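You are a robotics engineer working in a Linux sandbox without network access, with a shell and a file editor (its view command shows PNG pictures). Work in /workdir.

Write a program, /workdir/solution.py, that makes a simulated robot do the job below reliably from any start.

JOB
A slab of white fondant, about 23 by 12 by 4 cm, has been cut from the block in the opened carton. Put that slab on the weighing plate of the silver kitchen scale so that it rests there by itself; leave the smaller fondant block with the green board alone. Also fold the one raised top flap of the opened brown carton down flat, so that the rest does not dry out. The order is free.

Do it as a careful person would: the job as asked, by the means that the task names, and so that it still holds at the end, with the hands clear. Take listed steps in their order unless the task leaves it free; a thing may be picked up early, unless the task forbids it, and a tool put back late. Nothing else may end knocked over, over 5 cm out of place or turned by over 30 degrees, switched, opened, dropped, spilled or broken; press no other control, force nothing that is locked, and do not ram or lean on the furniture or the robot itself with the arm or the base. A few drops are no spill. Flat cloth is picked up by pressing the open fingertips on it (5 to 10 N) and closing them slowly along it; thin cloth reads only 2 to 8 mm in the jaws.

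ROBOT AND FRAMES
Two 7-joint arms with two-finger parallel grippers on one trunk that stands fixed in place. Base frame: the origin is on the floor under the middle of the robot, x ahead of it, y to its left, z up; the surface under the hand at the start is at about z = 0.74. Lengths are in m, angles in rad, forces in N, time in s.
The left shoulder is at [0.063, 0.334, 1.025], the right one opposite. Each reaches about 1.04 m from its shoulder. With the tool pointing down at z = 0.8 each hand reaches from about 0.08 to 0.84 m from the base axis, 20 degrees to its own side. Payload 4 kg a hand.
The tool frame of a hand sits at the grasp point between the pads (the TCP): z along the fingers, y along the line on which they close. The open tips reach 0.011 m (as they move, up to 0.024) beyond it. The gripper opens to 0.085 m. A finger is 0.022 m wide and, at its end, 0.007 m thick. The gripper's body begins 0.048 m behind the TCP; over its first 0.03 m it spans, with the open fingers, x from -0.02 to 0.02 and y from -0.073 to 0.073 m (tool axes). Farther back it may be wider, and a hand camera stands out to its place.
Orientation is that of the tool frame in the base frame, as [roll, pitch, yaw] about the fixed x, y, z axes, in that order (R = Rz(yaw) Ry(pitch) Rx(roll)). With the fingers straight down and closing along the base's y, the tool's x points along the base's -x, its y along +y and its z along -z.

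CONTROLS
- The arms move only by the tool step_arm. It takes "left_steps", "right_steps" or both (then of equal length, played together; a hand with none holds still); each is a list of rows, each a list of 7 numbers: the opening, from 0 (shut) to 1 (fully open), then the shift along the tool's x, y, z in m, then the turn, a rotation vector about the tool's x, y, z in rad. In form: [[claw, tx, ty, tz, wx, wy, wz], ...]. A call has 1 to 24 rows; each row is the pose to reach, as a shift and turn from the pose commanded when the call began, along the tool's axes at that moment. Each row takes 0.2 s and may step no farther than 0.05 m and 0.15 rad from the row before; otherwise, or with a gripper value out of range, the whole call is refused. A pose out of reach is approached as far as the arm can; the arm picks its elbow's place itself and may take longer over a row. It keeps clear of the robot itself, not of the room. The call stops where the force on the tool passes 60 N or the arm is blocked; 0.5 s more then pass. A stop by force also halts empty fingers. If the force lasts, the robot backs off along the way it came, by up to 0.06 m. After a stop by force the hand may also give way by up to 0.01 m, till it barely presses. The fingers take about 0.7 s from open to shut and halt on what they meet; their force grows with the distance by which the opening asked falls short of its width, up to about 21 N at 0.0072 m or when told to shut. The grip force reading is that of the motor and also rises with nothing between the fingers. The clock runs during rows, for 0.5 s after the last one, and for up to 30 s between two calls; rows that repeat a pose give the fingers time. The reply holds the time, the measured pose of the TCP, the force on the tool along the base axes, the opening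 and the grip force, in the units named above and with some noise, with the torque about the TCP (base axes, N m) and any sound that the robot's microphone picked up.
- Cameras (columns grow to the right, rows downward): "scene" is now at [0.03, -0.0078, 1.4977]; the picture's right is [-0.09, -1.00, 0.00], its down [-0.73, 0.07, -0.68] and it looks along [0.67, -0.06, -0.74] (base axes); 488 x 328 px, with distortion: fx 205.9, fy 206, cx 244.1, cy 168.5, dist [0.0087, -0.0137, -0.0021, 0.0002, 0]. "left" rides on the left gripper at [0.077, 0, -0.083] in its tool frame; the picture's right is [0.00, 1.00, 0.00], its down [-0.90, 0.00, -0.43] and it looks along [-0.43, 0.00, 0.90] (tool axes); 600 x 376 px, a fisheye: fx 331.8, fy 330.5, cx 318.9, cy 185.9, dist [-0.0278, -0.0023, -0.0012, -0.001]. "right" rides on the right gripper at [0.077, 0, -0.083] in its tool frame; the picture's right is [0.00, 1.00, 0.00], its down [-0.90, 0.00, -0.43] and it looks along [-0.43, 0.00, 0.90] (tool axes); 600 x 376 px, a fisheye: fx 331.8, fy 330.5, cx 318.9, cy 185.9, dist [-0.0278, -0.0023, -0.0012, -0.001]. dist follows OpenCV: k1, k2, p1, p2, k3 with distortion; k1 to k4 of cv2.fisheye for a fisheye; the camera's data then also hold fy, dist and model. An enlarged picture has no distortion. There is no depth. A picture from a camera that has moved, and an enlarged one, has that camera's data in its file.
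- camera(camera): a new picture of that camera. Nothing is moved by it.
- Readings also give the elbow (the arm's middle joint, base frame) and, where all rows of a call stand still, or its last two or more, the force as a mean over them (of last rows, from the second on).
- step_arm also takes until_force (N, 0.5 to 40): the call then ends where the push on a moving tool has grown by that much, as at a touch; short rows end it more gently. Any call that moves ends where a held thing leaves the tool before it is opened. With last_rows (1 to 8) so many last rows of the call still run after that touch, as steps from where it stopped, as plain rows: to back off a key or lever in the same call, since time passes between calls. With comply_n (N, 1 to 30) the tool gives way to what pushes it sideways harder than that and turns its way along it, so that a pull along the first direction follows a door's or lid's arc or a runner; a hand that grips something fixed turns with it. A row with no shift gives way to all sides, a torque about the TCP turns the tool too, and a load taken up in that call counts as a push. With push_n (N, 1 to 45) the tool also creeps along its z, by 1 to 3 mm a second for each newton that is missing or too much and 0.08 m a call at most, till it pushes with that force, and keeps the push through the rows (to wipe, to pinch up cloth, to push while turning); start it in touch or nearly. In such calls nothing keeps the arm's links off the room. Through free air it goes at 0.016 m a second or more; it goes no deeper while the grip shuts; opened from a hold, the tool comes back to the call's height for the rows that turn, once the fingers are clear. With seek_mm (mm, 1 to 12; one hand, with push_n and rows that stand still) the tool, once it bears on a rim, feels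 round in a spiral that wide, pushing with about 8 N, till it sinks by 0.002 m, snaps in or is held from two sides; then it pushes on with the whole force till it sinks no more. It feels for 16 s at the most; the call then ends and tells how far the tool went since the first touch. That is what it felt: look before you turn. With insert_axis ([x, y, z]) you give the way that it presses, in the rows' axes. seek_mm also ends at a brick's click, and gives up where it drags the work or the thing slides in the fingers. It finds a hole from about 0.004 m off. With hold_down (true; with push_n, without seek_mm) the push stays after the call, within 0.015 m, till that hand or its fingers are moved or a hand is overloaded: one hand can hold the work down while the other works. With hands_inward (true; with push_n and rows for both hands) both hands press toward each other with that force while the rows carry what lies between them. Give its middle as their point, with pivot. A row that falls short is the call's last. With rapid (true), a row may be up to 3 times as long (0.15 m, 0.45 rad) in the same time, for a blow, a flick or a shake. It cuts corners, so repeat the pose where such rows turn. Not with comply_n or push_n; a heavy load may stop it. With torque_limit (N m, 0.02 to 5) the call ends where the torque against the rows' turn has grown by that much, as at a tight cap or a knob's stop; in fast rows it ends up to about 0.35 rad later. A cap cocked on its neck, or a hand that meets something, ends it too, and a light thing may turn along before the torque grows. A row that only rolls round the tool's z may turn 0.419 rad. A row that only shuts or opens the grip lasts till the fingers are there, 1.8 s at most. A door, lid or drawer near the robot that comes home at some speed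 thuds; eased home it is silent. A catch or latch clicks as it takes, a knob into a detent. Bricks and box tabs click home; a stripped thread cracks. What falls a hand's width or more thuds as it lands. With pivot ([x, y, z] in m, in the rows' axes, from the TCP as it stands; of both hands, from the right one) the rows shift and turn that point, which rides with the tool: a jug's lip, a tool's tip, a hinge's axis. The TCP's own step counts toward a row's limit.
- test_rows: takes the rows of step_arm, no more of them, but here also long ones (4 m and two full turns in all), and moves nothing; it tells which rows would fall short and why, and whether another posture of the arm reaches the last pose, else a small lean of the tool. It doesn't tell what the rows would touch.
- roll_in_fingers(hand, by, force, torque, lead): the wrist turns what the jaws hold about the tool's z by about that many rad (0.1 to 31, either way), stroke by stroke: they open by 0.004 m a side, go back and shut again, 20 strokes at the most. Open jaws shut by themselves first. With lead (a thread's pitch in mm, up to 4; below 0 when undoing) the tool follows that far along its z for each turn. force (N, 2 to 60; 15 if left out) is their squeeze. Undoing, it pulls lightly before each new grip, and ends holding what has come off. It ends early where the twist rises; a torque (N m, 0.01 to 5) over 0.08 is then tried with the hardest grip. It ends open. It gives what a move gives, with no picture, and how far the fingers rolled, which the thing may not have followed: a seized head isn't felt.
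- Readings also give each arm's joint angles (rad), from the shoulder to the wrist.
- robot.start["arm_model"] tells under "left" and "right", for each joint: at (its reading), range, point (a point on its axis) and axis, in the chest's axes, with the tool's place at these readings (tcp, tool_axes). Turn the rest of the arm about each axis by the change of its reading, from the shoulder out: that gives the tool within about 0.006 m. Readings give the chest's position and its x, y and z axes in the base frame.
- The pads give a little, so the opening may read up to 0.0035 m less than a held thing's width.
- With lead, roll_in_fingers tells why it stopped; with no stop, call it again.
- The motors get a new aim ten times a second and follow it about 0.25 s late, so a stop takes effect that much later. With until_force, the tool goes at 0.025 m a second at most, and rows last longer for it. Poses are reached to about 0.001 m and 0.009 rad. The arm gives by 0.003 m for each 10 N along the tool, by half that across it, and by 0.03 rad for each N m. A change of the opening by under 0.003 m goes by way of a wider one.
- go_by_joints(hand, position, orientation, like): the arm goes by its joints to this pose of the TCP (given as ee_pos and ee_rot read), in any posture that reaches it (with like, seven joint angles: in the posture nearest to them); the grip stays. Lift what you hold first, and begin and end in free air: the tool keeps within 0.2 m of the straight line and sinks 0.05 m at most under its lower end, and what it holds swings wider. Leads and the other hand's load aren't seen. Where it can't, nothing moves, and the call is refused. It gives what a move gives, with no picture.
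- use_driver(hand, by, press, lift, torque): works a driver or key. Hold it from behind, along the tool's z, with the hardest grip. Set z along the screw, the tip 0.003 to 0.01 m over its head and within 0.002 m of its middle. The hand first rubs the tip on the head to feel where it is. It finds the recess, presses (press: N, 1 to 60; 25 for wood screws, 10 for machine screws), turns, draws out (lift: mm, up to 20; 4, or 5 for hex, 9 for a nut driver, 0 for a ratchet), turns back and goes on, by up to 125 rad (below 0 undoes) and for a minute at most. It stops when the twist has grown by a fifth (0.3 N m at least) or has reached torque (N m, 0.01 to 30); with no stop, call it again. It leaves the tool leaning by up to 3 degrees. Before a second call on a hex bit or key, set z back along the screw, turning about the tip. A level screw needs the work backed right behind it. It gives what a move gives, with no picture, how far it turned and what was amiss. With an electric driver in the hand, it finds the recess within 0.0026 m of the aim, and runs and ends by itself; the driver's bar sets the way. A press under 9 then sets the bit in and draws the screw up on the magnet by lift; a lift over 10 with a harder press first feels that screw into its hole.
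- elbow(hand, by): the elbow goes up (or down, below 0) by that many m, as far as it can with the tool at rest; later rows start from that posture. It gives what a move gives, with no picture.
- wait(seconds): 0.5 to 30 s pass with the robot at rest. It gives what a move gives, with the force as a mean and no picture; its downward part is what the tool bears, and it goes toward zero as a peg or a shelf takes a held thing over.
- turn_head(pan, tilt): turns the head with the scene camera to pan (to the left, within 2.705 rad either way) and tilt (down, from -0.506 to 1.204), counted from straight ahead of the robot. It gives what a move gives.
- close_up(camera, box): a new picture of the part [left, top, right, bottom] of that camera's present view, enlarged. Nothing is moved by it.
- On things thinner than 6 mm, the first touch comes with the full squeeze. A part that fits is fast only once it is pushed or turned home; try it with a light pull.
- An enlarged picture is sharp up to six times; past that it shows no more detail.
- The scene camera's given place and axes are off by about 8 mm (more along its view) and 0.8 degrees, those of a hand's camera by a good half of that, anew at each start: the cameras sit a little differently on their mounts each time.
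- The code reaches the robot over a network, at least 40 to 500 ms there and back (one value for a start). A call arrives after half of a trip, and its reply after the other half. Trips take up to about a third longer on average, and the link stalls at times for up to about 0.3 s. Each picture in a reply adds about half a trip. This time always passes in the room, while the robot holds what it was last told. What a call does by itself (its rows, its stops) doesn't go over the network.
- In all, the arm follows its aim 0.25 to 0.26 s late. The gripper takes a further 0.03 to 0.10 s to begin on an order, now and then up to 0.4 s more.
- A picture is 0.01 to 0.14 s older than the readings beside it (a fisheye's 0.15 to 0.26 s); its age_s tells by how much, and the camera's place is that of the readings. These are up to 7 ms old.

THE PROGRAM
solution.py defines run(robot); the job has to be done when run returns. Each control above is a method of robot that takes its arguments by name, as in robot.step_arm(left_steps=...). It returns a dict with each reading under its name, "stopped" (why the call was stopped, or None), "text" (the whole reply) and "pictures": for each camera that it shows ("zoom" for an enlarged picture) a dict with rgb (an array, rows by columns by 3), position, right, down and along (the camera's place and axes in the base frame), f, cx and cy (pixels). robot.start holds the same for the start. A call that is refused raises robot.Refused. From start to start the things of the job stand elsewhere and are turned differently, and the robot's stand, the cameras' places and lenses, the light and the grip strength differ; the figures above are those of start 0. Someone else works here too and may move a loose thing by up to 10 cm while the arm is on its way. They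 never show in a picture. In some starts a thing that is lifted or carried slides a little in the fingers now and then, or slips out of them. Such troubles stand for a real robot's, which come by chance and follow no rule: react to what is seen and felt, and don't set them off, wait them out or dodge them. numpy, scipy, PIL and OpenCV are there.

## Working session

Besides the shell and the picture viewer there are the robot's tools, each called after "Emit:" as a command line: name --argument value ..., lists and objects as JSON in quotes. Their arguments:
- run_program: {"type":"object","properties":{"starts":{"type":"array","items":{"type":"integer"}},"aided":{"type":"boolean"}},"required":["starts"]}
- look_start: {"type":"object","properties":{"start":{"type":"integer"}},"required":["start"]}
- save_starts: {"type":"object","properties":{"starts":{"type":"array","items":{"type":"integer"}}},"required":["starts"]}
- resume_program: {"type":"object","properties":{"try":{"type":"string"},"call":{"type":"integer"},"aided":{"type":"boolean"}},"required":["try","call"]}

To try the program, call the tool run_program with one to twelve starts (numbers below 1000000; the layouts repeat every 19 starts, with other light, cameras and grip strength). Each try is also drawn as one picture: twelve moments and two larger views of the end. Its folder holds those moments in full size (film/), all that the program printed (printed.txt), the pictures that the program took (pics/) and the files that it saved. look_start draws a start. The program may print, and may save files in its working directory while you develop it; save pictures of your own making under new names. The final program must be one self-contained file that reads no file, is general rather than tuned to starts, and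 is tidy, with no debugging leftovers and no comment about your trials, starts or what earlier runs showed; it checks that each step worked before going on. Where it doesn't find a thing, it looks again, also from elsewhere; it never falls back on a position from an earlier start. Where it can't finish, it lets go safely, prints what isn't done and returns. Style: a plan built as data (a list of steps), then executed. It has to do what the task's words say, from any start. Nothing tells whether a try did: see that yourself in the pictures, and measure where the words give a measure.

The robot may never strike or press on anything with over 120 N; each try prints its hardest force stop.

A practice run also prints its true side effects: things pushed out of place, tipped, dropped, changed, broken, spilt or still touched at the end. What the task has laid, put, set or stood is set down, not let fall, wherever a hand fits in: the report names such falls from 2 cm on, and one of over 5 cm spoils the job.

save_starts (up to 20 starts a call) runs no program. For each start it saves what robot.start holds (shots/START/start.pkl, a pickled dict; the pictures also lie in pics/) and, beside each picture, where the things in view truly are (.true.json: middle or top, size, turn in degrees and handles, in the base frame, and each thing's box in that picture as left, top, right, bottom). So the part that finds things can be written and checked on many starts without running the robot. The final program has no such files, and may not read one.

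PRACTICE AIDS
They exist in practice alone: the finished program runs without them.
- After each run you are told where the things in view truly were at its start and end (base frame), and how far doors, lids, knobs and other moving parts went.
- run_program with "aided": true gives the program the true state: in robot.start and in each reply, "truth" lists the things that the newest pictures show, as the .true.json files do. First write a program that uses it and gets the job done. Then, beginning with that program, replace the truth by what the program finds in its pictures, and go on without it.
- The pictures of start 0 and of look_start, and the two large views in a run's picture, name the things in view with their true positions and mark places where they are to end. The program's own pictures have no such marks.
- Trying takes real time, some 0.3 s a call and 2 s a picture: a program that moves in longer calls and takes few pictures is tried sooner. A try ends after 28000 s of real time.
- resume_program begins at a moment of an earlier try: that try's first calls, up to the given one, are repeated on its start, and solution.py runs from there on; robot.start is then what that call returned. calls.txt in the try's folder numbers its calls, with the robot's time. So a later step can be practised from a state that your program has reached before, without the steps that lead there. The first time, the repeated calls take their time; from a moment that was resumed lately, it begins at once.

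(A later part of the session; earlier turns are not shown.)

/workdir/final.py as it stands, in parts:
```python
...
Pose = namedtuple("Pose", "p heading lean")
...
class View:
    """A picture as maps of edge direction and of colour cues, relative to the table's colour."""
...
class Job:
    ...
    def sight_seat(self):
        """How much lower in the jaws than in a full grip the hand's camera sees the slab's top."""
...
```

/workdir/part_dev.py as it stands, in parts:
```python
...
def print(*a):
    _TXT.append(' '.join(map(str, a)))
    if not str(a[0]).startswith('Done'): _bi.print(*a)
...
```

Emit:
run_program --starts '[310,311,312,313,314,315,316,317,318,4021,77345,561234]'

```text
start 310: the program ran to its end; ended at 164 s after 59 calls; force stops 0; side effects: none; picture: runs/015_start310/film.png
truly, at the start (base frame, m): front end left fondant slab of the opened carton middle [0.431, -0.025, 0.853], turned -59.0 degrees; kitchen scale pan top [0.362, 0.25, 0.758], turned -90.0 degrees; opened carton right flap middle [0.896, -0.179, 1.037], turned to 120.0 degrees (shut 0.0, open 150.0); opened carton front flap middle [0.788, -0.033, 0.985], turned to -0.0 degrees (shut 0.0, open 150.0)
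truly, at the end (base frame, m): front end left fondant slab of the opened carton middle [0.362, 0.248, 0.871], turned -90.0 degrees; opened carton right flap middle [0.891, -0.092, 0.989], turned to -0.0 degrees (shut 0.0, open 150.0); wire bow middle [0.548, 0.55, 0.75], turned -90.0 degrees; taped carton front flap middle [0.854, 0.575, 0.985], turned to -0.0 degrees (shut 0.0, open 150.0); yellow-ended wooden block middle [0.719, -0.472, 0.797], turned -135.0 degrees
truly, parts that move: opened carton right flap turns from 0 (shut) to 150 (open) degrees: 120 at the start, -0 to 120 on the way, -0 at the end; opened carton front flap turns from 0 (shut) to 150 (open) degrees: -0 at the start, -0 to -0 on the way, -0 at the end; taped carton front flap turns from 0 (shut) to 150 (open) degrees: -0 at the start, -0 to -0 on the way, -0 at the end; opened carton left flap turns from 0 (shut) to 150 (open) degrees: -0 at the start, -0 to -0 on the way, -0 at the end; opened carton back flap turns from 0 (shut) to 150 (open) degrees: -0 at the start, -0 to -0 on the way, -0 at the end; opened carton torn flap turns from 0 (shut) to 150 (open) degrees: -0 at the start, -0 to -0 on the way, -0 at the end; kitchen scale tare button slides from 0 (shut) to 2 (open) mm: -0 at the start, -0 to -0 on the way, -0 at the end
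Done: the hands are out of the head camera's view
Done: the carton's flap lies flat
Done: the slab stands on the scale's plate
Done: the carton's flap still lies flat
Done: the hands are clear

start 311: the program ran to its end; ended at 157 s after 63 calls; force stops 0; side effects: none; picture: runs/015_start311/film.png
truly, at the start (base frame, m): front end left fondant slab of the opened carton middle [0.453, -0.021, 0.853], turned -28.0 degrees; kitchen scale pan top [0.62, 0.25, 0.758], turned -90.0 degrees; opened carton right flap middle [0.896, -0.179, 1.037], turned to 120.0 degrees (shut 0.0, open 150.0); kitchen scale tare button middle [0.526, 0.195, 0.759], slid to -0.0 (shut 0.0, open 0.002)
truly, at the end (base frame, m): front end left fondant slab of the opened carton middle [0.621, 0.252, 0.871], turned -90.0 degrees; kitchen scale pan top [0.62, 0.25, 0.758], turned -90.0 degrees; opened carton right flap middle [0.891, -0.092, 0.989], turned to -0.0 degrees (shut 0.0, open 150.0); wire bow middle [0.548, 0.55, 0.75], turned -90.0 degrees; taped carton front flap middle [0.854, 0.575, 0.985], turned to -0.0 degrees (shut 0.0, open 150.0); yellow-ended wooden block middle [0.719, -0.472, 0.797], turned -135.0 degrees
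truly, parts that move: opened carton right flap turns from 0 (shut) to 150 (open) degrees: 120 at the start, -0 to 120 on the way, -0 at the end; kitchen scale tare button slides from 0 (shut) to 2 (open) mm: -0 at the start, -0 to -0 on the way, -0 at the end; taped carton front flap turns from 0 (shut) to 150 (open) degrees: -0 at the start, -0 to -0 on the way, -0 at the end; opened carton front flap turns from 0 (shut) to 150 (open) degrees: -0 at the start, -0 to -0 on the way, -0 at the end; opened carton left flap turns from 0 (shut) to 150 (open) degrees: -0 at the start, -0 to -0 on the way, -0 at the end; opened carton back flap turns from 0 (shut) to 150 (open) degrees: -0 at the start, -0 to -0 on the way, -0 at the end; opened carton torn flap turns from 0 (shut) to 150 (open) degrees: -0 at the start, -0 to -0 on the way, -0 at the end; taped carton right flap turns from 0 (shut) to 150 (open) degrees: -0 at the start, -0 to -0 on the way, -0 at the end
Done: the hands are out of the head camera's view
Done: the carton's flap lies flat
Done: the slab stands on the scale's plate
Done: the carton's flap still lies flat
Done: the hands are clear

start 312: the program ran to its end; ended at 151 s after 63 calls; force stops 0; side effects: none; picture: runs/015_start312/film.png
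truly, at the start (base frame, m): front end left fondant slab of the opened carton middle [0.409, -0.015, 0.853], turned -152.0 degrees; kitchen scale pan top [0.544, 0.25, 0.758], turned -90.0 degrees; opened carton right flap middle [0.896, -0.179, 1.037], turned to 120.0 degrees (shut 0.0, open 150.0); kitchen scale tare button middle [0.45, 0.195, 0.759], slid to -0.0 (shut 0.0, open 0.002)
truly, at the end (base frame, m): front end left fondant slab of the opened carton middle [0.542, 0.253, 0.871], turned -89.0 degrees; kitchen scale pan top [0.544, 0.25, 0.758], turned -90.0 degrees; opened carton right flap middle [0.891, -0.092, 0.989], turned to -0.0 degrees (shut 0.0, open 150.0); wire bow middle [0.548, 0.55, 0.75], turned -90.0 degrees; taped carton front flap middle [0.854, 0.575, 0.985], turned to -0.0 degrees (shut 0.0, open 150.0); yellow-ended wooden block middle [0.719, -0.472, 0.797], turned -135.0 degrees
truly, parts that move: opened carton right flap turns from 0 (shut) to 150 (open) degrees: 120 at the start, -0 to 120 on the way, -0 at the end; kitchen scale tare button slides from 0 (shut) to 2 (open) mm: -0 at the start, -0 to -0 on the way, -0 at the end; taped carton front flap turns from 0 (shut) to 150 (open) degrees: -0 at the start, -0 to -0 on the way, -0 at the end; opened carton front flap turns from 0 (shut) to 150 (open) degrees: -0 at the start, -0 to -0 on the way, -0 at the end; opened carton left flap turns from 0 (shut) to 150 (open) degrees: -0 at the start, -0 to -0 on the way, -0 at the end; opened carton back flap turns from 0 (shut) to 150 (open) degrees: -0 at the start, -0 to -0 on the way, -0 at the end; opened carton torn flap turns from 0 (shut) to 150 (open) degrees: -0 at the start, -0 to -0 on the way, -0 at the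 end
Done: the hands are out of the head camera's view
Done: the carton's flap lies flat
Done: the slab stands on the scale's plate
Done: the carton's flap still lies flat
Done: the hands are clear

start 313: the program ran to its end; ended at 146 s after 60 calls; force stops 0; side effects: none; picture: runs/015_start313/film.png
truly, at the start (base frame, m): front end left fondant slab of the opened carton middle [0.586, -0.151, 0.853], turned -1.0 degrees; kitchen scale pan top [0.53, 0.12, 0.758], turned -90.0 degrees; opened carton right flap middle [0.946, -0.279, 1.037], turned to 120.0 degrees (shut 0.0, open 150.0); kitchen scale tare button middle [0.436, 0.065, 0.759], slid to -0.0 (shut 0.0, open 0.002); kitchen scale middle [0.512, 0.12, 0.749], turned -90.0 degrees
truly, at the end (base frame, m): front end left fondant slab of the opened carton middle [0.529, 0.12, 0.871], turned 91.0 degrees; kitchen scale pan top [0.53, 0.12, 0.758], turned -90.0 degrees; opened carton right flap middle [0.941, -0.192, 0.989], turned to -0.0 degrees (shut 0.0, open 150.0); wire bow middle [0.598, 0.45, 0.75], turned -90.0 degrees
truly, parts that move: opened carton right flap turns from 0 (shut) to 150 (open) degrees: 120 at the start, -0 to 120 on the way, -0 at the end; kitchen scale tare button slides from 0 (shut) to 2 (open) mm: -0 at the start, -0 to -0 on the way, -0 at the end; opened carton front flap turns from 0 (shut) to 150 (open) degrees: -0 at the start, -0 to -0 on the way, -0 at the end; opened carton left flap turns from 0 (shut) to 150 (open) degrees: -0 at the start, -0 to -0 on the way, -0 at the end; opened carton back flap turns from 0 (shut) to 150 (open) degrees: -0 at the start, -0 to -0 on the way, -0 at the end; opened carton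 torn flap turns from 0 (shut) to 150 (open) degrees: -0 at the start, -0 to -0 on the way, -0 at the end
Done: the hands are out of the head camera's view
Done: the carton's flap lies flat
Done: the slab stands on the scale's plate
Done: the carton's flap still lies flat
Done: the hands are clear

start 314: the program ran to its end; ended at 152 s after 60 calls; force stops 0; side effects: none; picture: runs/015_start314/film.png
truly, at the start (base frame, m): front end left fondant slab of the opened carton middle [0.425, -0.016, 0.853], turned 175.0 degrees; kitchen scale pan top [0.377, 0.25, 0.758], turned -90.0 degrees; opened carton right flap middle [0.896, -0.179, 1.037], turned to 120.0 degrees (shut 0.0, open 150.0); opened carton front flap middle [0.788, -0.033, 0.985], turned to -0.0 degrees (shut 0.0, open 150.0)
truly, at the end (base frame, m): front end left fondant slab of the opened carton middle [0.376, 0.249, 0.871], turned 89.0 degrees; opened carton right flap middle [0.891, -0.092, 0.989], turned to -0.0 degrees (shut 0.0, open 150.0); wire bow middle [0.548, 0.55, 0.75], turned -90.0 degrees; taped carton front flap middle [0.854, 0.575, 0.985], turned to -0.0 degrees (shut 0.0, open 150.0); yellow-ended wooden block middle [0.719, -0.472, 0.797], turned -135.0 degrees
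truly, parts that move: opened carton right flap turns from 0 (shut) to 150 (open) degrees: 120 at the start, -0 to 120 on the way, -0 at the end; opened carton front flap turns from 0 (shut) to 150 (open) degrees: -0 at the start, -0 to -0 on the way, -0 at the end; taped carton front flap turns from 0 (shut) to 150 (open) degrees: -0 at the start, -0 to -0 on the way, -0 at the end; opened carton left flap turns from 0 (shut) to 150 (open) degrees: -0 at the start, -0 to -0 on the way, -0 at the end; opened carton back flap turns from 0 (shut) to 150 (open) degrees: -0 at the start, -0 to -0 on the way, -0 at the end; opened carton torn flap turns from 0 (shut) to 150 (open) degrees: -0 at the start, -0 to -0 on the way, -0 at the end; kitchen scale tare button slides from 0 (shut) to 2 (open) mm: -0 at the start, -0 to -0 on the way, -0 at the end
Done: the hands are out of the head camera's view
Done: the carton's flap lies flat
Done: the slab stands on the scale's plate
Done: the carton's flap still lies flat
Done: the hands are clear

start 315: the program ran to its end; ended at 218 s after 107 calls; force stops 0; side effects: none; picture: runs/015_start315/film.png
truly, at the start (base frame, m): front end left fondant slab of the opened carton middle [0.563, -0.1, 0.853], turned -119.0 degrees; kitchen scale pan top [0.634, 0.15, 0.758], turned -90.0 degrees; opened carton right flap middle [0.946, -0.279, 1.037], turned to 120.0 degrees (shut 0.0, open 150.0); kitchen scale tare button middle [0.54, 0.095, 0.759], slid to -0.0 (shut 0.0, open 0.002)
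truly, at the end (base frame, m): front end left fondant slab of the opened carton middle [0.638, 0.152, 0.871], turned -90.0 degrees; kitchen scale pan top [0.634, 0.15, 0.758], turned -90.0 degrees; opened carton right flap middle [0.941, -0.192, 0.989], turned to -0.0 degrees (shut 0.0, open 150.0); wire bow middle [0.598, 0.45, 0.75], turned -90.0 degrees
truly, parts that move: opened carton right flap turns from 0 (shut) to 150 (open) degrees: 120 at the start, -0 to 120 on the way, -0 at the end; kitchen scale tare button slides from 0 (shut) to 2 (open) mm: -0 at the start, -0 to -0 on the way, -0 at the end; opened carton front flap turns from 0 (shut) to 150 (open) degrees: -0 at the start, -0 to -0 on the way, -0 at the end; opened carton left flap turns from 0 (shut) to 150 (open) degrees: -0 at the start, -0 to -0 on the way, -0 at the end; opened carton back flap turns from 0 (shut) to 150 (open) degrees: -0 at the start, -0 to -0 on the way, -0 at the end; opened carton torn flap turns from 0 (shut) to 150 (open) degrees: -0 at the start, -0 to -0 on the way, -0 at the end; taped carton front flap turns from 0 (shut) to 150 (open) degrees: -0 at the start, -0 to -0 on the way, -0 at the end
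Done: the hands are out of the head camera's view
Done: the carton's flap lies flat
Done: the slab stands on the scale's plate
Done: the carton's flap still lies flat
Done: the hands are clear

start 316: the program ran to its end; ended at 152 s after 66 calls; force stops 0; side effects: none; picture: runs/015_start316/film.png
truly, at the start (base frame, m): front end left fondant slab of the opened carton middle [0.579, -0.056, 0.853], turned -90.0 degrees; kitchen scale pan top [0.617, 0.25, 0.758], turned -90.0 degrees; opened carton right flap middle [0.896, -0.179, 1.037], turned to 120.0 degrees (shut 0.0, open 150.0); kitchen scale tare button middle [0.523, 0.195, 0.759], slid to -0.0 (shut 0.0, open 0.002)
truly, at the end (base frame, m): front end left fondant slab of the opened carton middle [0.619, 0.245, 0.871], turned -91.0 degrees; kitchen scale pan top [0.617, 0.25, 0.758], turned -90.0 degrees; opened carton right flap middle [0.891, -0.092, 0.989], turned to -0.0 degrees (shut 0.0, open 150.0); wire bow middle [0.548, 0.55, 0.75], turned -90.0 degrees; taped carton front flap middle [0.854, 0.575, 0.985], turned to -0.0 degrees (shut 0.0, open 150.0); yellow-ended wooden block middle [0.719, -0.472, 0.797], turned -135.0 degrees
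truly, parts that move: opened carton right flap turns from 0 (shut) to 150 (open) degrees: 120 at the start, -0 to 120 on the way, -0 at the end; kitchen scale tare button slides from 0 (shut) to 2 (open) mm: -0 at the start, -0 to -0 on the way, -0 at the end; taped carton front flap turns from 0 (shut) to 150 (open) degrees: -0 at the start, -0 to -0 on the way, -0 at the end; opened carton front flap turns from 0 (shut) to 150 (open) degrees: -0 at the start, -0 to -0 on the way, -0 at the end; opened carton left flap turns from 0 (shut) to 150 (open) degrees: -0 at the start, -0 to -0 on the way, -0 at the end; opened carton back flap turns from 0 (shut) to 150 (open) degrees: -0 at the start, -0 to -0 on the way, -0 at the end; opened carton torn flap turns from 0 (shut) to 150 (open) degrees: -0 at the start, -0 to -0 on the way, -0 at the end; taped carton right flap turns from 0 (shut) to 150 (open) degrees: -0 at the start, -0 to -0 on the way, -0 at the end
Done: the hands are out of the head camera's view
Done: the carton's flap lies flat
Done: the slab stands on the scale's plate
Done: the carton's flap still lies flat
Done: the hands are clear

start 317: the program ran to its end; ended at 153 s after 64 calls; force stops 0; side effects: none; picture: runs/015_start317/film.png
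truly, at the start (base frame, m): front end left fondant slab of the opened carton middle [0.544, -0.094, 0.853], turned 26.0 degrees; kitchen scale pan top [0.61, 0.2, 0.758], turned -90.0 degrees; opened carton right flap middle [0.896, -0.229, 1.037], turned to 120.0 degrees (shut 0.0, open 150.0); kitchen scale tare button middle [0.516, 0.145, 0.759], slid to -0.0 (shut 0.0, open 0.002); opened carton front flap middle [0.788, -0.083, 0.985], turned to -0.0 degrees (shut 0.0, open 150.0)
truly, at the end (base frame, m): front end left fondant slab of the opened carton middle [0.612, 0.202, 0.871], turned -90.0 degrees; kitchen scale pan top [0.61, 0.2, 0.758], turned -90.0 degrees; opened carton right flap middle [0.891, -0.142, 0.989], turned to -0.0 degrees (shut 0.0, open 150.0); wire bow middle [0.548, 0.5, 0.75], turned -90.0 degrees; taped carton front flap middle [0.854, 0.525, 0.985], turned to -0.0 degrees (shut 0.0, open 150.0); yellow-ended wooden block middle [0.719, -0.522, 0.797], turned -135.0 degrees; bottom wax paper sheet middle [0.612, -0.397, 0.74]; middle wax paper sheet middle [0.613, -0.395, 0.741]; top wax paper sheet middle [0.614, -0.393, 0.741]
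truly, parts that move: opened carton right flap turns from 0 (shut) to 150 (open) degrees: 120 at the start, -0 to 120 on the way, -0 at the end; kitchen scale tare button slides from 0 (shut) to 2 (open) mm: -0 at the start, -0 to -0 on the way, -0 at the end; opened carton front flap turns from 0 (shut) to 150 (open) degrees: -0 at the start, -0 to -0 on the way, -0 at the end; taped carton front flap turns from 0 (shut) to 150 (open) degrees: -0 at the start, -0 to -0 on the way, -0 at the end; opened carton left flap turns from 0 (shut) to 150 (open) degrees: -0 at the start, -0 to -0 on the way, -0 at the end; opened carton back flap turns from 0 (shut) to 150 (open) degrees: -0 at the start, -0 to -0 on the way, -0 at the end; opened carton torn flap turns from 0 (shut) to 150 (open) degrees: -0 at the start, -0 to -0 on the way, -0 at the end; taped carton right flap turns from 0 (shut) to 150 (open) degrees: -0 at the start, -0 to -0 on the way, -0 at the end
Done: the hands are out of the head camera's view
Done: the carton's flap lies flat
Done: the slab stands on the scale's plate
Done: the carton's flap still lies flat
Done: the hands are clear

start 318: the program ran to its end; ended at 177 s after 63 calls; force stops 0; side effects: none; picture: runs/015_start318/film.png
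truly, at the start (base frame, m): front end left fondant slab of the opened carton middle [0.567, -0.103, 0.853], turned 111.0 degrees; kitchen scale pan top [0.371, 0.2, 0.758], turned -90.0 degrees; opened carton right flap middle [0.896, -0.229, 1.037], turned to 120.0 degrees (shut 0.0, open 150.0); kitchen scale tare button middle [0.277, 0.145, 0.759], slid to -0.0 (shut 0.0, open 0.002); kitchen scale middle [0.353, 0.2, 0.749], turned -90.0 degrees; opened carton front flap middle [0.788, -0.083, 0.985], turned to -0.0 degrees (shut 0.0, open 150.0)
truly, at the end (base frame, m): front end left fondant slab of the opened carton middle [0.371, 0.201, 0.871], turned 90.0 degrees; kitchen scale pan top [0.371, 0.2, 0.758], turned -90.0 degrees; opened carton right flap middle [0.891, -0.142, 0.989], turned to -0.0 degrees (shut 0.0, open 150.0); wire bow middle [0.548, 0.5, 0.75], turned -90.0 degrees; taped carton front flap middle [0.854, 0.525, 0.985], turned to -0.0 degrees (shut 0.0, open 150.0); yellow-ended wooden block middle [0.719, -0.522, 0.797], turned -135.0 degrees; bottom wax paper sheet middle [0.612, -0.397, 0.74]; middle wax paper sheet middle [0.613, -0.395, 0.741]; top wax paper sheet middle [0.614, -0.393, 0.741]
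truly, parts that move: opened carton right flap turns from 0 (shut) to 150 (open) degrees: 120 at the start, -0 to 120 on the way, -0 at the end; kitchen scale tare button slides from 0 (shut) to 2 (open) mm: -0 at the start, -0 to -0 on the way, -0 at the end; opened carton front flap turns from 0 (shut) to 150 (open) degrees: -0 at the start, -0 to -0 on the way, -0 at the end; taped carton front flap turns from 0 (shut) to 150 (open) degrees: -0 at the start, -0 to -0 on the way, -0 at the end; opened carton left flap turns from 0 (shut) to 150 (open) degrees: -0 at the start, -0 to -0 on the way, -0 at the end; opened carton back flap turns from 0 (shut) to 150 (open) degrees: -0 at the start, -0 to -0 on the way, -0 at the end; opened carton torn flap turns from 0 (shut) to 150 (open) degrees: -0 at the start, -0 to -0 on the way, -0 at the end
Done: the hands are out of the head camera's view
Done: the carton's flap lies flat
Done: the slab stands on the scale's plate
Done: the carton's flap still lies flat
Done: the hands are clear

start 4021: the program ran to its end; ended at 155 s after 66 calls; force stops 0; side effects: none; picture: runs/015_start4021/film.png
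truly, at the start (base frame, m): front end left fondant slab of the opened carton middle [0.579, -0.056, 0.853], turned -90.0 degrees; kitchen scale pan top [0.617, 0.25, 0.758], turned -90.0 degrees; opened carton right flap middle [0.896, -0.179, 1.037], turned to 120.0 degrees (shut 0.0, open 150.0); kitchen scale tare button middle [0.523, 0.195, 0.759], slid to -0.0 (shut 0.0, open 0.002)
truly, at the end (base frame, m): front end left fondant slab of the opened carton middle [0.616, 0.252, 0.871], turned -90.0 degrees; kitchen scale pan top [0.617, 0.25, 0.758], turned -90.0 degrees; opened carton right flap middle [0.891, -0.092, 0.989], turned to -0.0 degrees (shut 0.0, open 150.0); wire bow middle [0.548, 0.55, 0.75], turned -90.0 degrees; taped carton front flap middle [0.854, 0.575, 0.985], turned to -0.0 degrees (shut 0.0, open 150.0); yellow-ended wooden block middle [0.719, -0.472, 0.797], turned -135.0 degrees
truly, parts that move: opened carton right flap turns from 0 (shut) to 150 (open) degrees: 120 at the start, -0 to 120 on the way, -0 at the end; kitchen scale tare button slides from 0 (shut) to 2 (open) mm: -0 at the start, -0 to -0 on the way, -0 at the end; taped carton front flap turns from 0 (shut) to 150 (open) degrees: -0 at the start, -0 to -0 on the way, -0 at the end; opened carton front flap turns from 0 (shut) to 150 (open) degrees: -0 at the start, -0 to -0 on the way, -0 at the end; opened carton left flap turns from 0 (shut) to 150 (open) degrees: -0 at the start, -0 to -0 on the way, -0 at the end; opened carton back flap turns from 0 (shut) to 150 (open) degrees: -0 at the start, -0 to -0 on the way, -0 at the end; opened carton torn flap turns from 0 (shut) to 150 (open) degrees: -0 at the start, -0 to -0 on the way, -0 at the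 end; taped carton right flap turns from 0 (shut) to 150 (open) degrees: -0 at the start, -0 to -0 on the way, -0 at the end
Done: the hands are out of the head camera's view
Done: the carton's flap lies flat
Done: the slab stands on the scale's plate
Done: the carton's flap still lies flat
Done: the hands are clear

start 77345: the program ran to its end; ended at 156 s after 68 calls; force stops 0; side effects: none; picture: runs/015_start77345/film.png
truly, at the start (base frame, m): front end left fondant slab of the opened carton middle [0.555, -0.108, 0.853], turned -123.0 degrees; kitchen scale pan top [0.423, 0.2, 0.758], turned -90.0 degrees; opened carton right flap middle [0.896, -0.229, 1.037], turned to 120.0 degrees (shut 0.0, open 150.0); kitchen scale tare button middle [0.329, 0.145, 0.759], slid to -0.0 (shut 0.0, open 0.002); kitchen scale middle [0.405, 0.2, 0.749], turned -90.0 degrees; opened carton front flap middle [0.788, -0.083, 0.985], turned to -0.0 degrees (shut 0.0, open 150.0)
truly, at the end (base frame, m): front end left fondant slab of the opened carton middle [0.423, 0.203, 0.871], turned -89.0 degrees; kitchen scale pan top [0.423, 0.2, 0.758], turned -90.0 degrees; opened carton right flap middle [0.891, -0.142, 0.989], turned to -0.0 degrees (shut 0.0, open 150.0); wire bow middle [0.548, 0.5, 0.75], turned -90.0 degrees; taped carton front flap middle [0.854, 0.525, 0.985], turned to -0.0 degrees (shut 0.0, open 150.0); yellow-ended wooden block middle [0.719, -0.522, 0.797], turned -135.0 degrees; bottom wax paper sheet middle [0.612, -0.397, 0.74]; middle wax paper sheet middle [0.613, -0.395, 0.741]; top wax paper sheet middle [0.614, -0.393, 0.741]
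truly, parts that move: opened carton right flap turns from 0 (shut) to 150 (open) degrees: 120 at the start, -0 to 120 on the way, -0 at the end; kitchen scale tare button slides from 0 (shut) to 2 (open) mm: -0 at the start, -0 to -0 on the way, -0 at the end; opened carton front flap turns from 0 (shut) to 150 (open) degrees: -0 at the start, -0 to -0 on the way, -0 at the end; taped carton front flap turns from 0 (shut) to 150 (open) degrees: -0 at the start, -0 to -0 on the way, -0 at the end; opened carton left flap turns from 0 (shut) to 150 (open) degrees: -0 at the start, -0 to -0 on the way, -0 at the end; opened carton back flap turns from 0 (shut) to 150 (open) degrees: -0 at the start, -0 to -0 on the way, -0 at the end; opened carton torn flap turns from 0 (shut) to 150 (open) degrees: -0 at the start, -0 to -0 on the way, -0 at the end
Done: the hands are out of the head camera's view
Done: the carton's flap lies flat
Done: the slab stands on the scale's plate
Done: the carton's flap still lies flat
Done: the hands are clear

start 561234: the program ran to its end; ended at 163 s after 69 calls; force stops 0; side effects: none; picture: runs/015_start561234/film.png
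truly, at the start (base frame, m): front end left fondant slab of the opened carton middle [0.579, -0.056, 0.853], turned -90.0 degrees; kitchen scale pan top [0.617, 0.25, 0.758], turned -90.0 degrees; opened carton right flap middle [0.896, -0.179, 1.037], turned to 120.0 degrees (shut 0.0, open 150.0)
truly, at the end (base frame, m): front end left fondant slab of the opened carton middle [0.618, 0.248, 0.871], turned -90.0 degrees; kitchen scale pan top [0.617, 0.25, 0.758], turned -90.0 degrees; opened carton right flap middle [0.891, -0.092, 0.989], turned to -0.0 degrees (shut 0.0, open 150.0); wire bow middle [0.548, 0.55, 0.75], turned -90.0 degrees; taped carton front flap middle [0.854, 0.575, 0.985], turned to -0.0 degrees (shut 0.0, open 150.0); yellow-ended wooden block middle [0.719, -0.472, 0.797], turned -135.0 degrees
truly, parts that move: opened carton right flap turns from 0 (shut) to 150 (open) degrees: 120 at the start, -0 to 120 on the way, -0 at the end; taped carton front flap turns from 0 (shut) to 150 (open) degrees: -0 at the start, -0 to -0 on the way, -0 at the end; opened carton front flap turns from 0 (shut) to 150 (open) degrees: -0 at the start, -0 to -0 on the way, -0 at the end; opened carton left flap turns from 0 (shut) to 150 (open) degrees: -0 at the start, -0 to -0 on the way, -0 at the end; opened carton back flap turns from 0 (shut) to 150 (open) degrees: -0 at the start, -0 to -0 on the way, -0 at the end; opened carton torn flap turns from 0 (shut) to 150 (open) degrees: -0 at the start, -0 to -0 on the way, -0 at the end; kitchen scale tare button slides from 0 (shut) to 2 (open) mm: -0 at the start, -0 to -0 on the way, -0 at the end; taped carton right flap turns from 0 (shut) to 150 (open) degrees: -0 at the start, -0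 to -0 on the way, -0 at the end
Done: the hands are out of the head camera's view
Done: the carton's flap lies flat
Done: the slab stands on the scale's plate
Done: the carton's flap still lies flat
Done: the hands are clear
```

View /workdir/runs/015_start315/film.png

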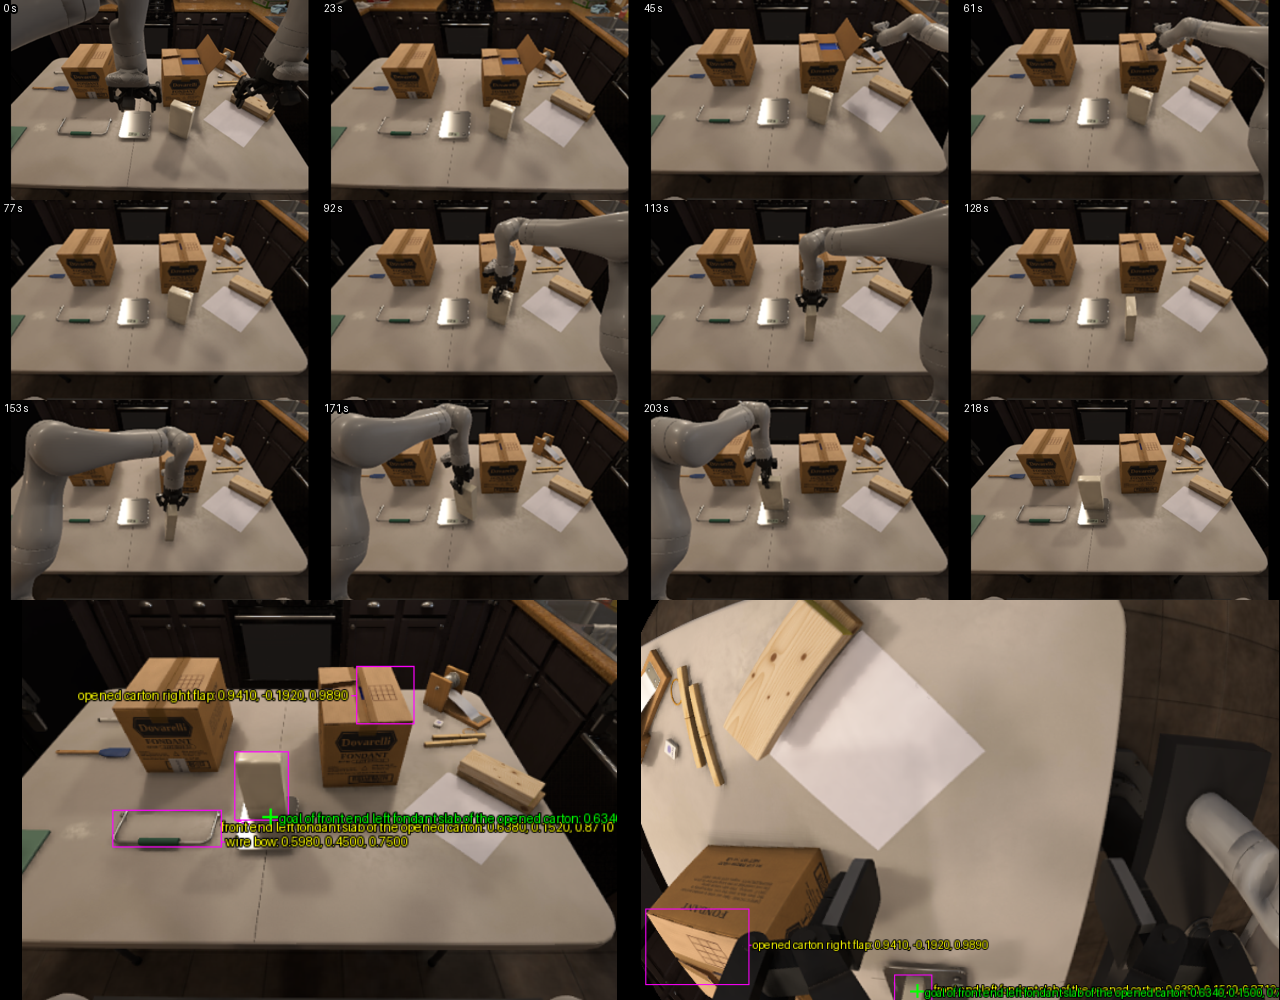

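```bash
cd /workdir && ls runs/015_start310/pics | tr '\n' ' '; echo; f=$(ls runs/015_start310/pics/*left*.json | tail -1); cat $f; echo; cat runs/015_start310/calls.txt | tr '\n' ';' | sed 's/ s / /g'; cmp solution.py runs/015_start310/solution.py && echo same
```

```text
000_left.json 000_left.png 000_right.json 000_right.png 000_scene.json 000_scene.png 006_scene.json 006_scene.png 007_zoom.json 007_zoom.png 008_zoom.json 008_zoom.png 009_zoom.json 009_zoom.png 012_right.json 012_right.png 028_zoom.json 028_zoom.png 029_zoom.json 029_zoom.png 030_zoom.json 030_zoom.png 031_zoom.json 031_zoom.png 032_zoom.json 032_zoom.png 037_left.json 037_left.png 040_left.json 040_left.png 042_left.json 042_left.png 045_left.json 045_left.png 049_left.json 049_left.png 050_zoom.json 050_zoom.png 054_left.json 054_left.png 055_zoom.json 055_zoom.png 059_left.json 059_left.png 060_zoom.json 060_zoom.png 072_zoom.json 072_zoom.png 073_zoom.json 073_zoom.png 074_zoom.json 074_zoom.png 075_zoom.json 075_zoom.png 076_zoom.json 076_zoom.png 077_zoom.json 077_zoom.png 078_zoom.json 078_zoom.png 
{"position": [0.3614, 0.172, 1.0583], "right": [-1.0, 0.0053, -0.0012], "down": [0.0042, 0.9017, 0.4322], "along": [0.0034, 0.4322, -0.9018], "f": 331.8, "cx": 318.9, "cy": 185.9, "fy": 330.5, "dist": [-0.0278, -0.0023, -0.0012, -0.001], "model": "fisheye", "age_s": 0.192}
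1 12.4 go_by_joints;2 24.1 go_by_joints;3 25.5 turn_head;4 25.8 camera;5 26.4 close_up;6 28.2 close_up;7 29.3 close_up;8 34.9 step_arm;9 35.2 camera;10 37.9 step_arm;11 40.8 step_arm;12 49.0 step_arm;13 58.2 step_arm;14 60.0 step_arm;15 66.0 step_arm;16 70.0 step_arm;17 72.1 step_arm;18 77.5 go_by_joints;19 77.8 close_up;20 78.8 close_up;21 81.5 close_up;22 82.4 close_up;23 85.2 close_up;24 91.7 step_arm;25 93.8 step_arm;26 94.1 camera;27 97.7 step_arm;28 98.1 camera;29 102.8 step_arm;30 103.2 camera;31 105.8 step_arm;32 106.2 camera;33 109.5 step_arm;34 110.8 wait;35 111.2 camera;36 111.8 close_up;37 120.0 step_arm;38 121.3 wait;39 121.7 camera;40 122.4 close_up;41 129.7 step_arm;42 131.0 wait;43 131.3 camera;44 132.1 close_up;45 134.2 wait;46 136.9 step_arm;47 138.3 step_arm;48 139.7 wait;49 142.2 step_arm;50 144.3 step_arm;51 146.3 step_arm;52 154.9 go_by_joints;53 155.3 close_up;54 157.5 close_up;55 158.2 close_up;56 159.1 close_up;57 162.2 close_up;58 163.0 close_up;59 164.0 close_up;same
```

```bash
cd /workdir && cat > slid.py <<'E'
import sys,glob,json,types,numpy as np
from PIL import Image
from solution import *
P0=np.array([0.077,0,-0.083])
def load(f):
    p=json.load(open(f)); p={k:(np.array(v) if isinstance(v,list) else v) for k,v in p.items()}
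    p['rgb']=np.array(Image.open(f[:-4]+'png').convert('RGB')); return p
def frame(p):
    cam=np.array([[0,1,0],[-.902,0,-.432],[-.432,0,.902]])
    r=Rotation.align_vectors([p['right'],p['down'],p['along']],cam)[0].as_matrix()
    return p['position']-r@P0, r
def seat(p):
    t,r=frame(p); now=Pose(t,np.arctan2(r[0,1],-r[1,1]),np.arctan2(r[2,0],-r[2,2]))
    j=types.SimpleNamespace(leg=types.SimpleNamespace(hand='x'),body=types.SimpleNamespace(hand_view=lambda h:View(p),pose=lambda h:now))
    return Job.sight_seat(j)*1e3
for d in sorted(glob.glob('runs/014_*')+glob.glob('runs/015_*')):
    calls=[l.split()[-1] for l in open(d+'/calls.txt')]
    cams=[i for i,c in enumerate(calls) if c=='camera']
    files=[f for f in sorted(glob.glob(d+'/pics/*.json')) if 'zoom' not in f and 'true' not in f and '/000_' not in f]
    assert len(cams)==len(files),(d,len(cams),len(files))
    out=[];ref=None;prev=None
    for i,f in zip(cams,files):
        if calls[i-1]=='wait':
            if prev is not None: ref=seat(load(prev)); prev=None; out.append('|')
            out.append(round(seat(load(f))-ref))
        elif calls[i-1]=='step_arm': prev=f
    print(d[9:],*out)
E
python3 slid.py; cmp solution.py final.py && echo clean
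```

```text
start300 | 0 0 2 0
start301 | 0 0 2 2
start302 | 1 1 1
start303 | 0 0 0
start304 | 0 3 8 8 9 10
start305 | 0 0 1
start306 | 0 0 0 -1
start307 | -1 0 -1
start308 | 0 1 | 1 1 0 0
start309 | -1 -1 -1 -1
start310 | 0 1 1
start311 | 0 2 3 2
start312 | 0 0 0 0
start313 | 1 0 0
start314 | 0 -1 -1
start315 | 0 -1 | 1 3 3 7 13 13 12
start316 | 1 1 1 1
start317 | 0 1 0 3
start318 | 0 0 0 0
start4021 | 1 1 1 1
start561234 | 0 0 6 6 6
start77345 | 0 0 13 15 13
clean
```

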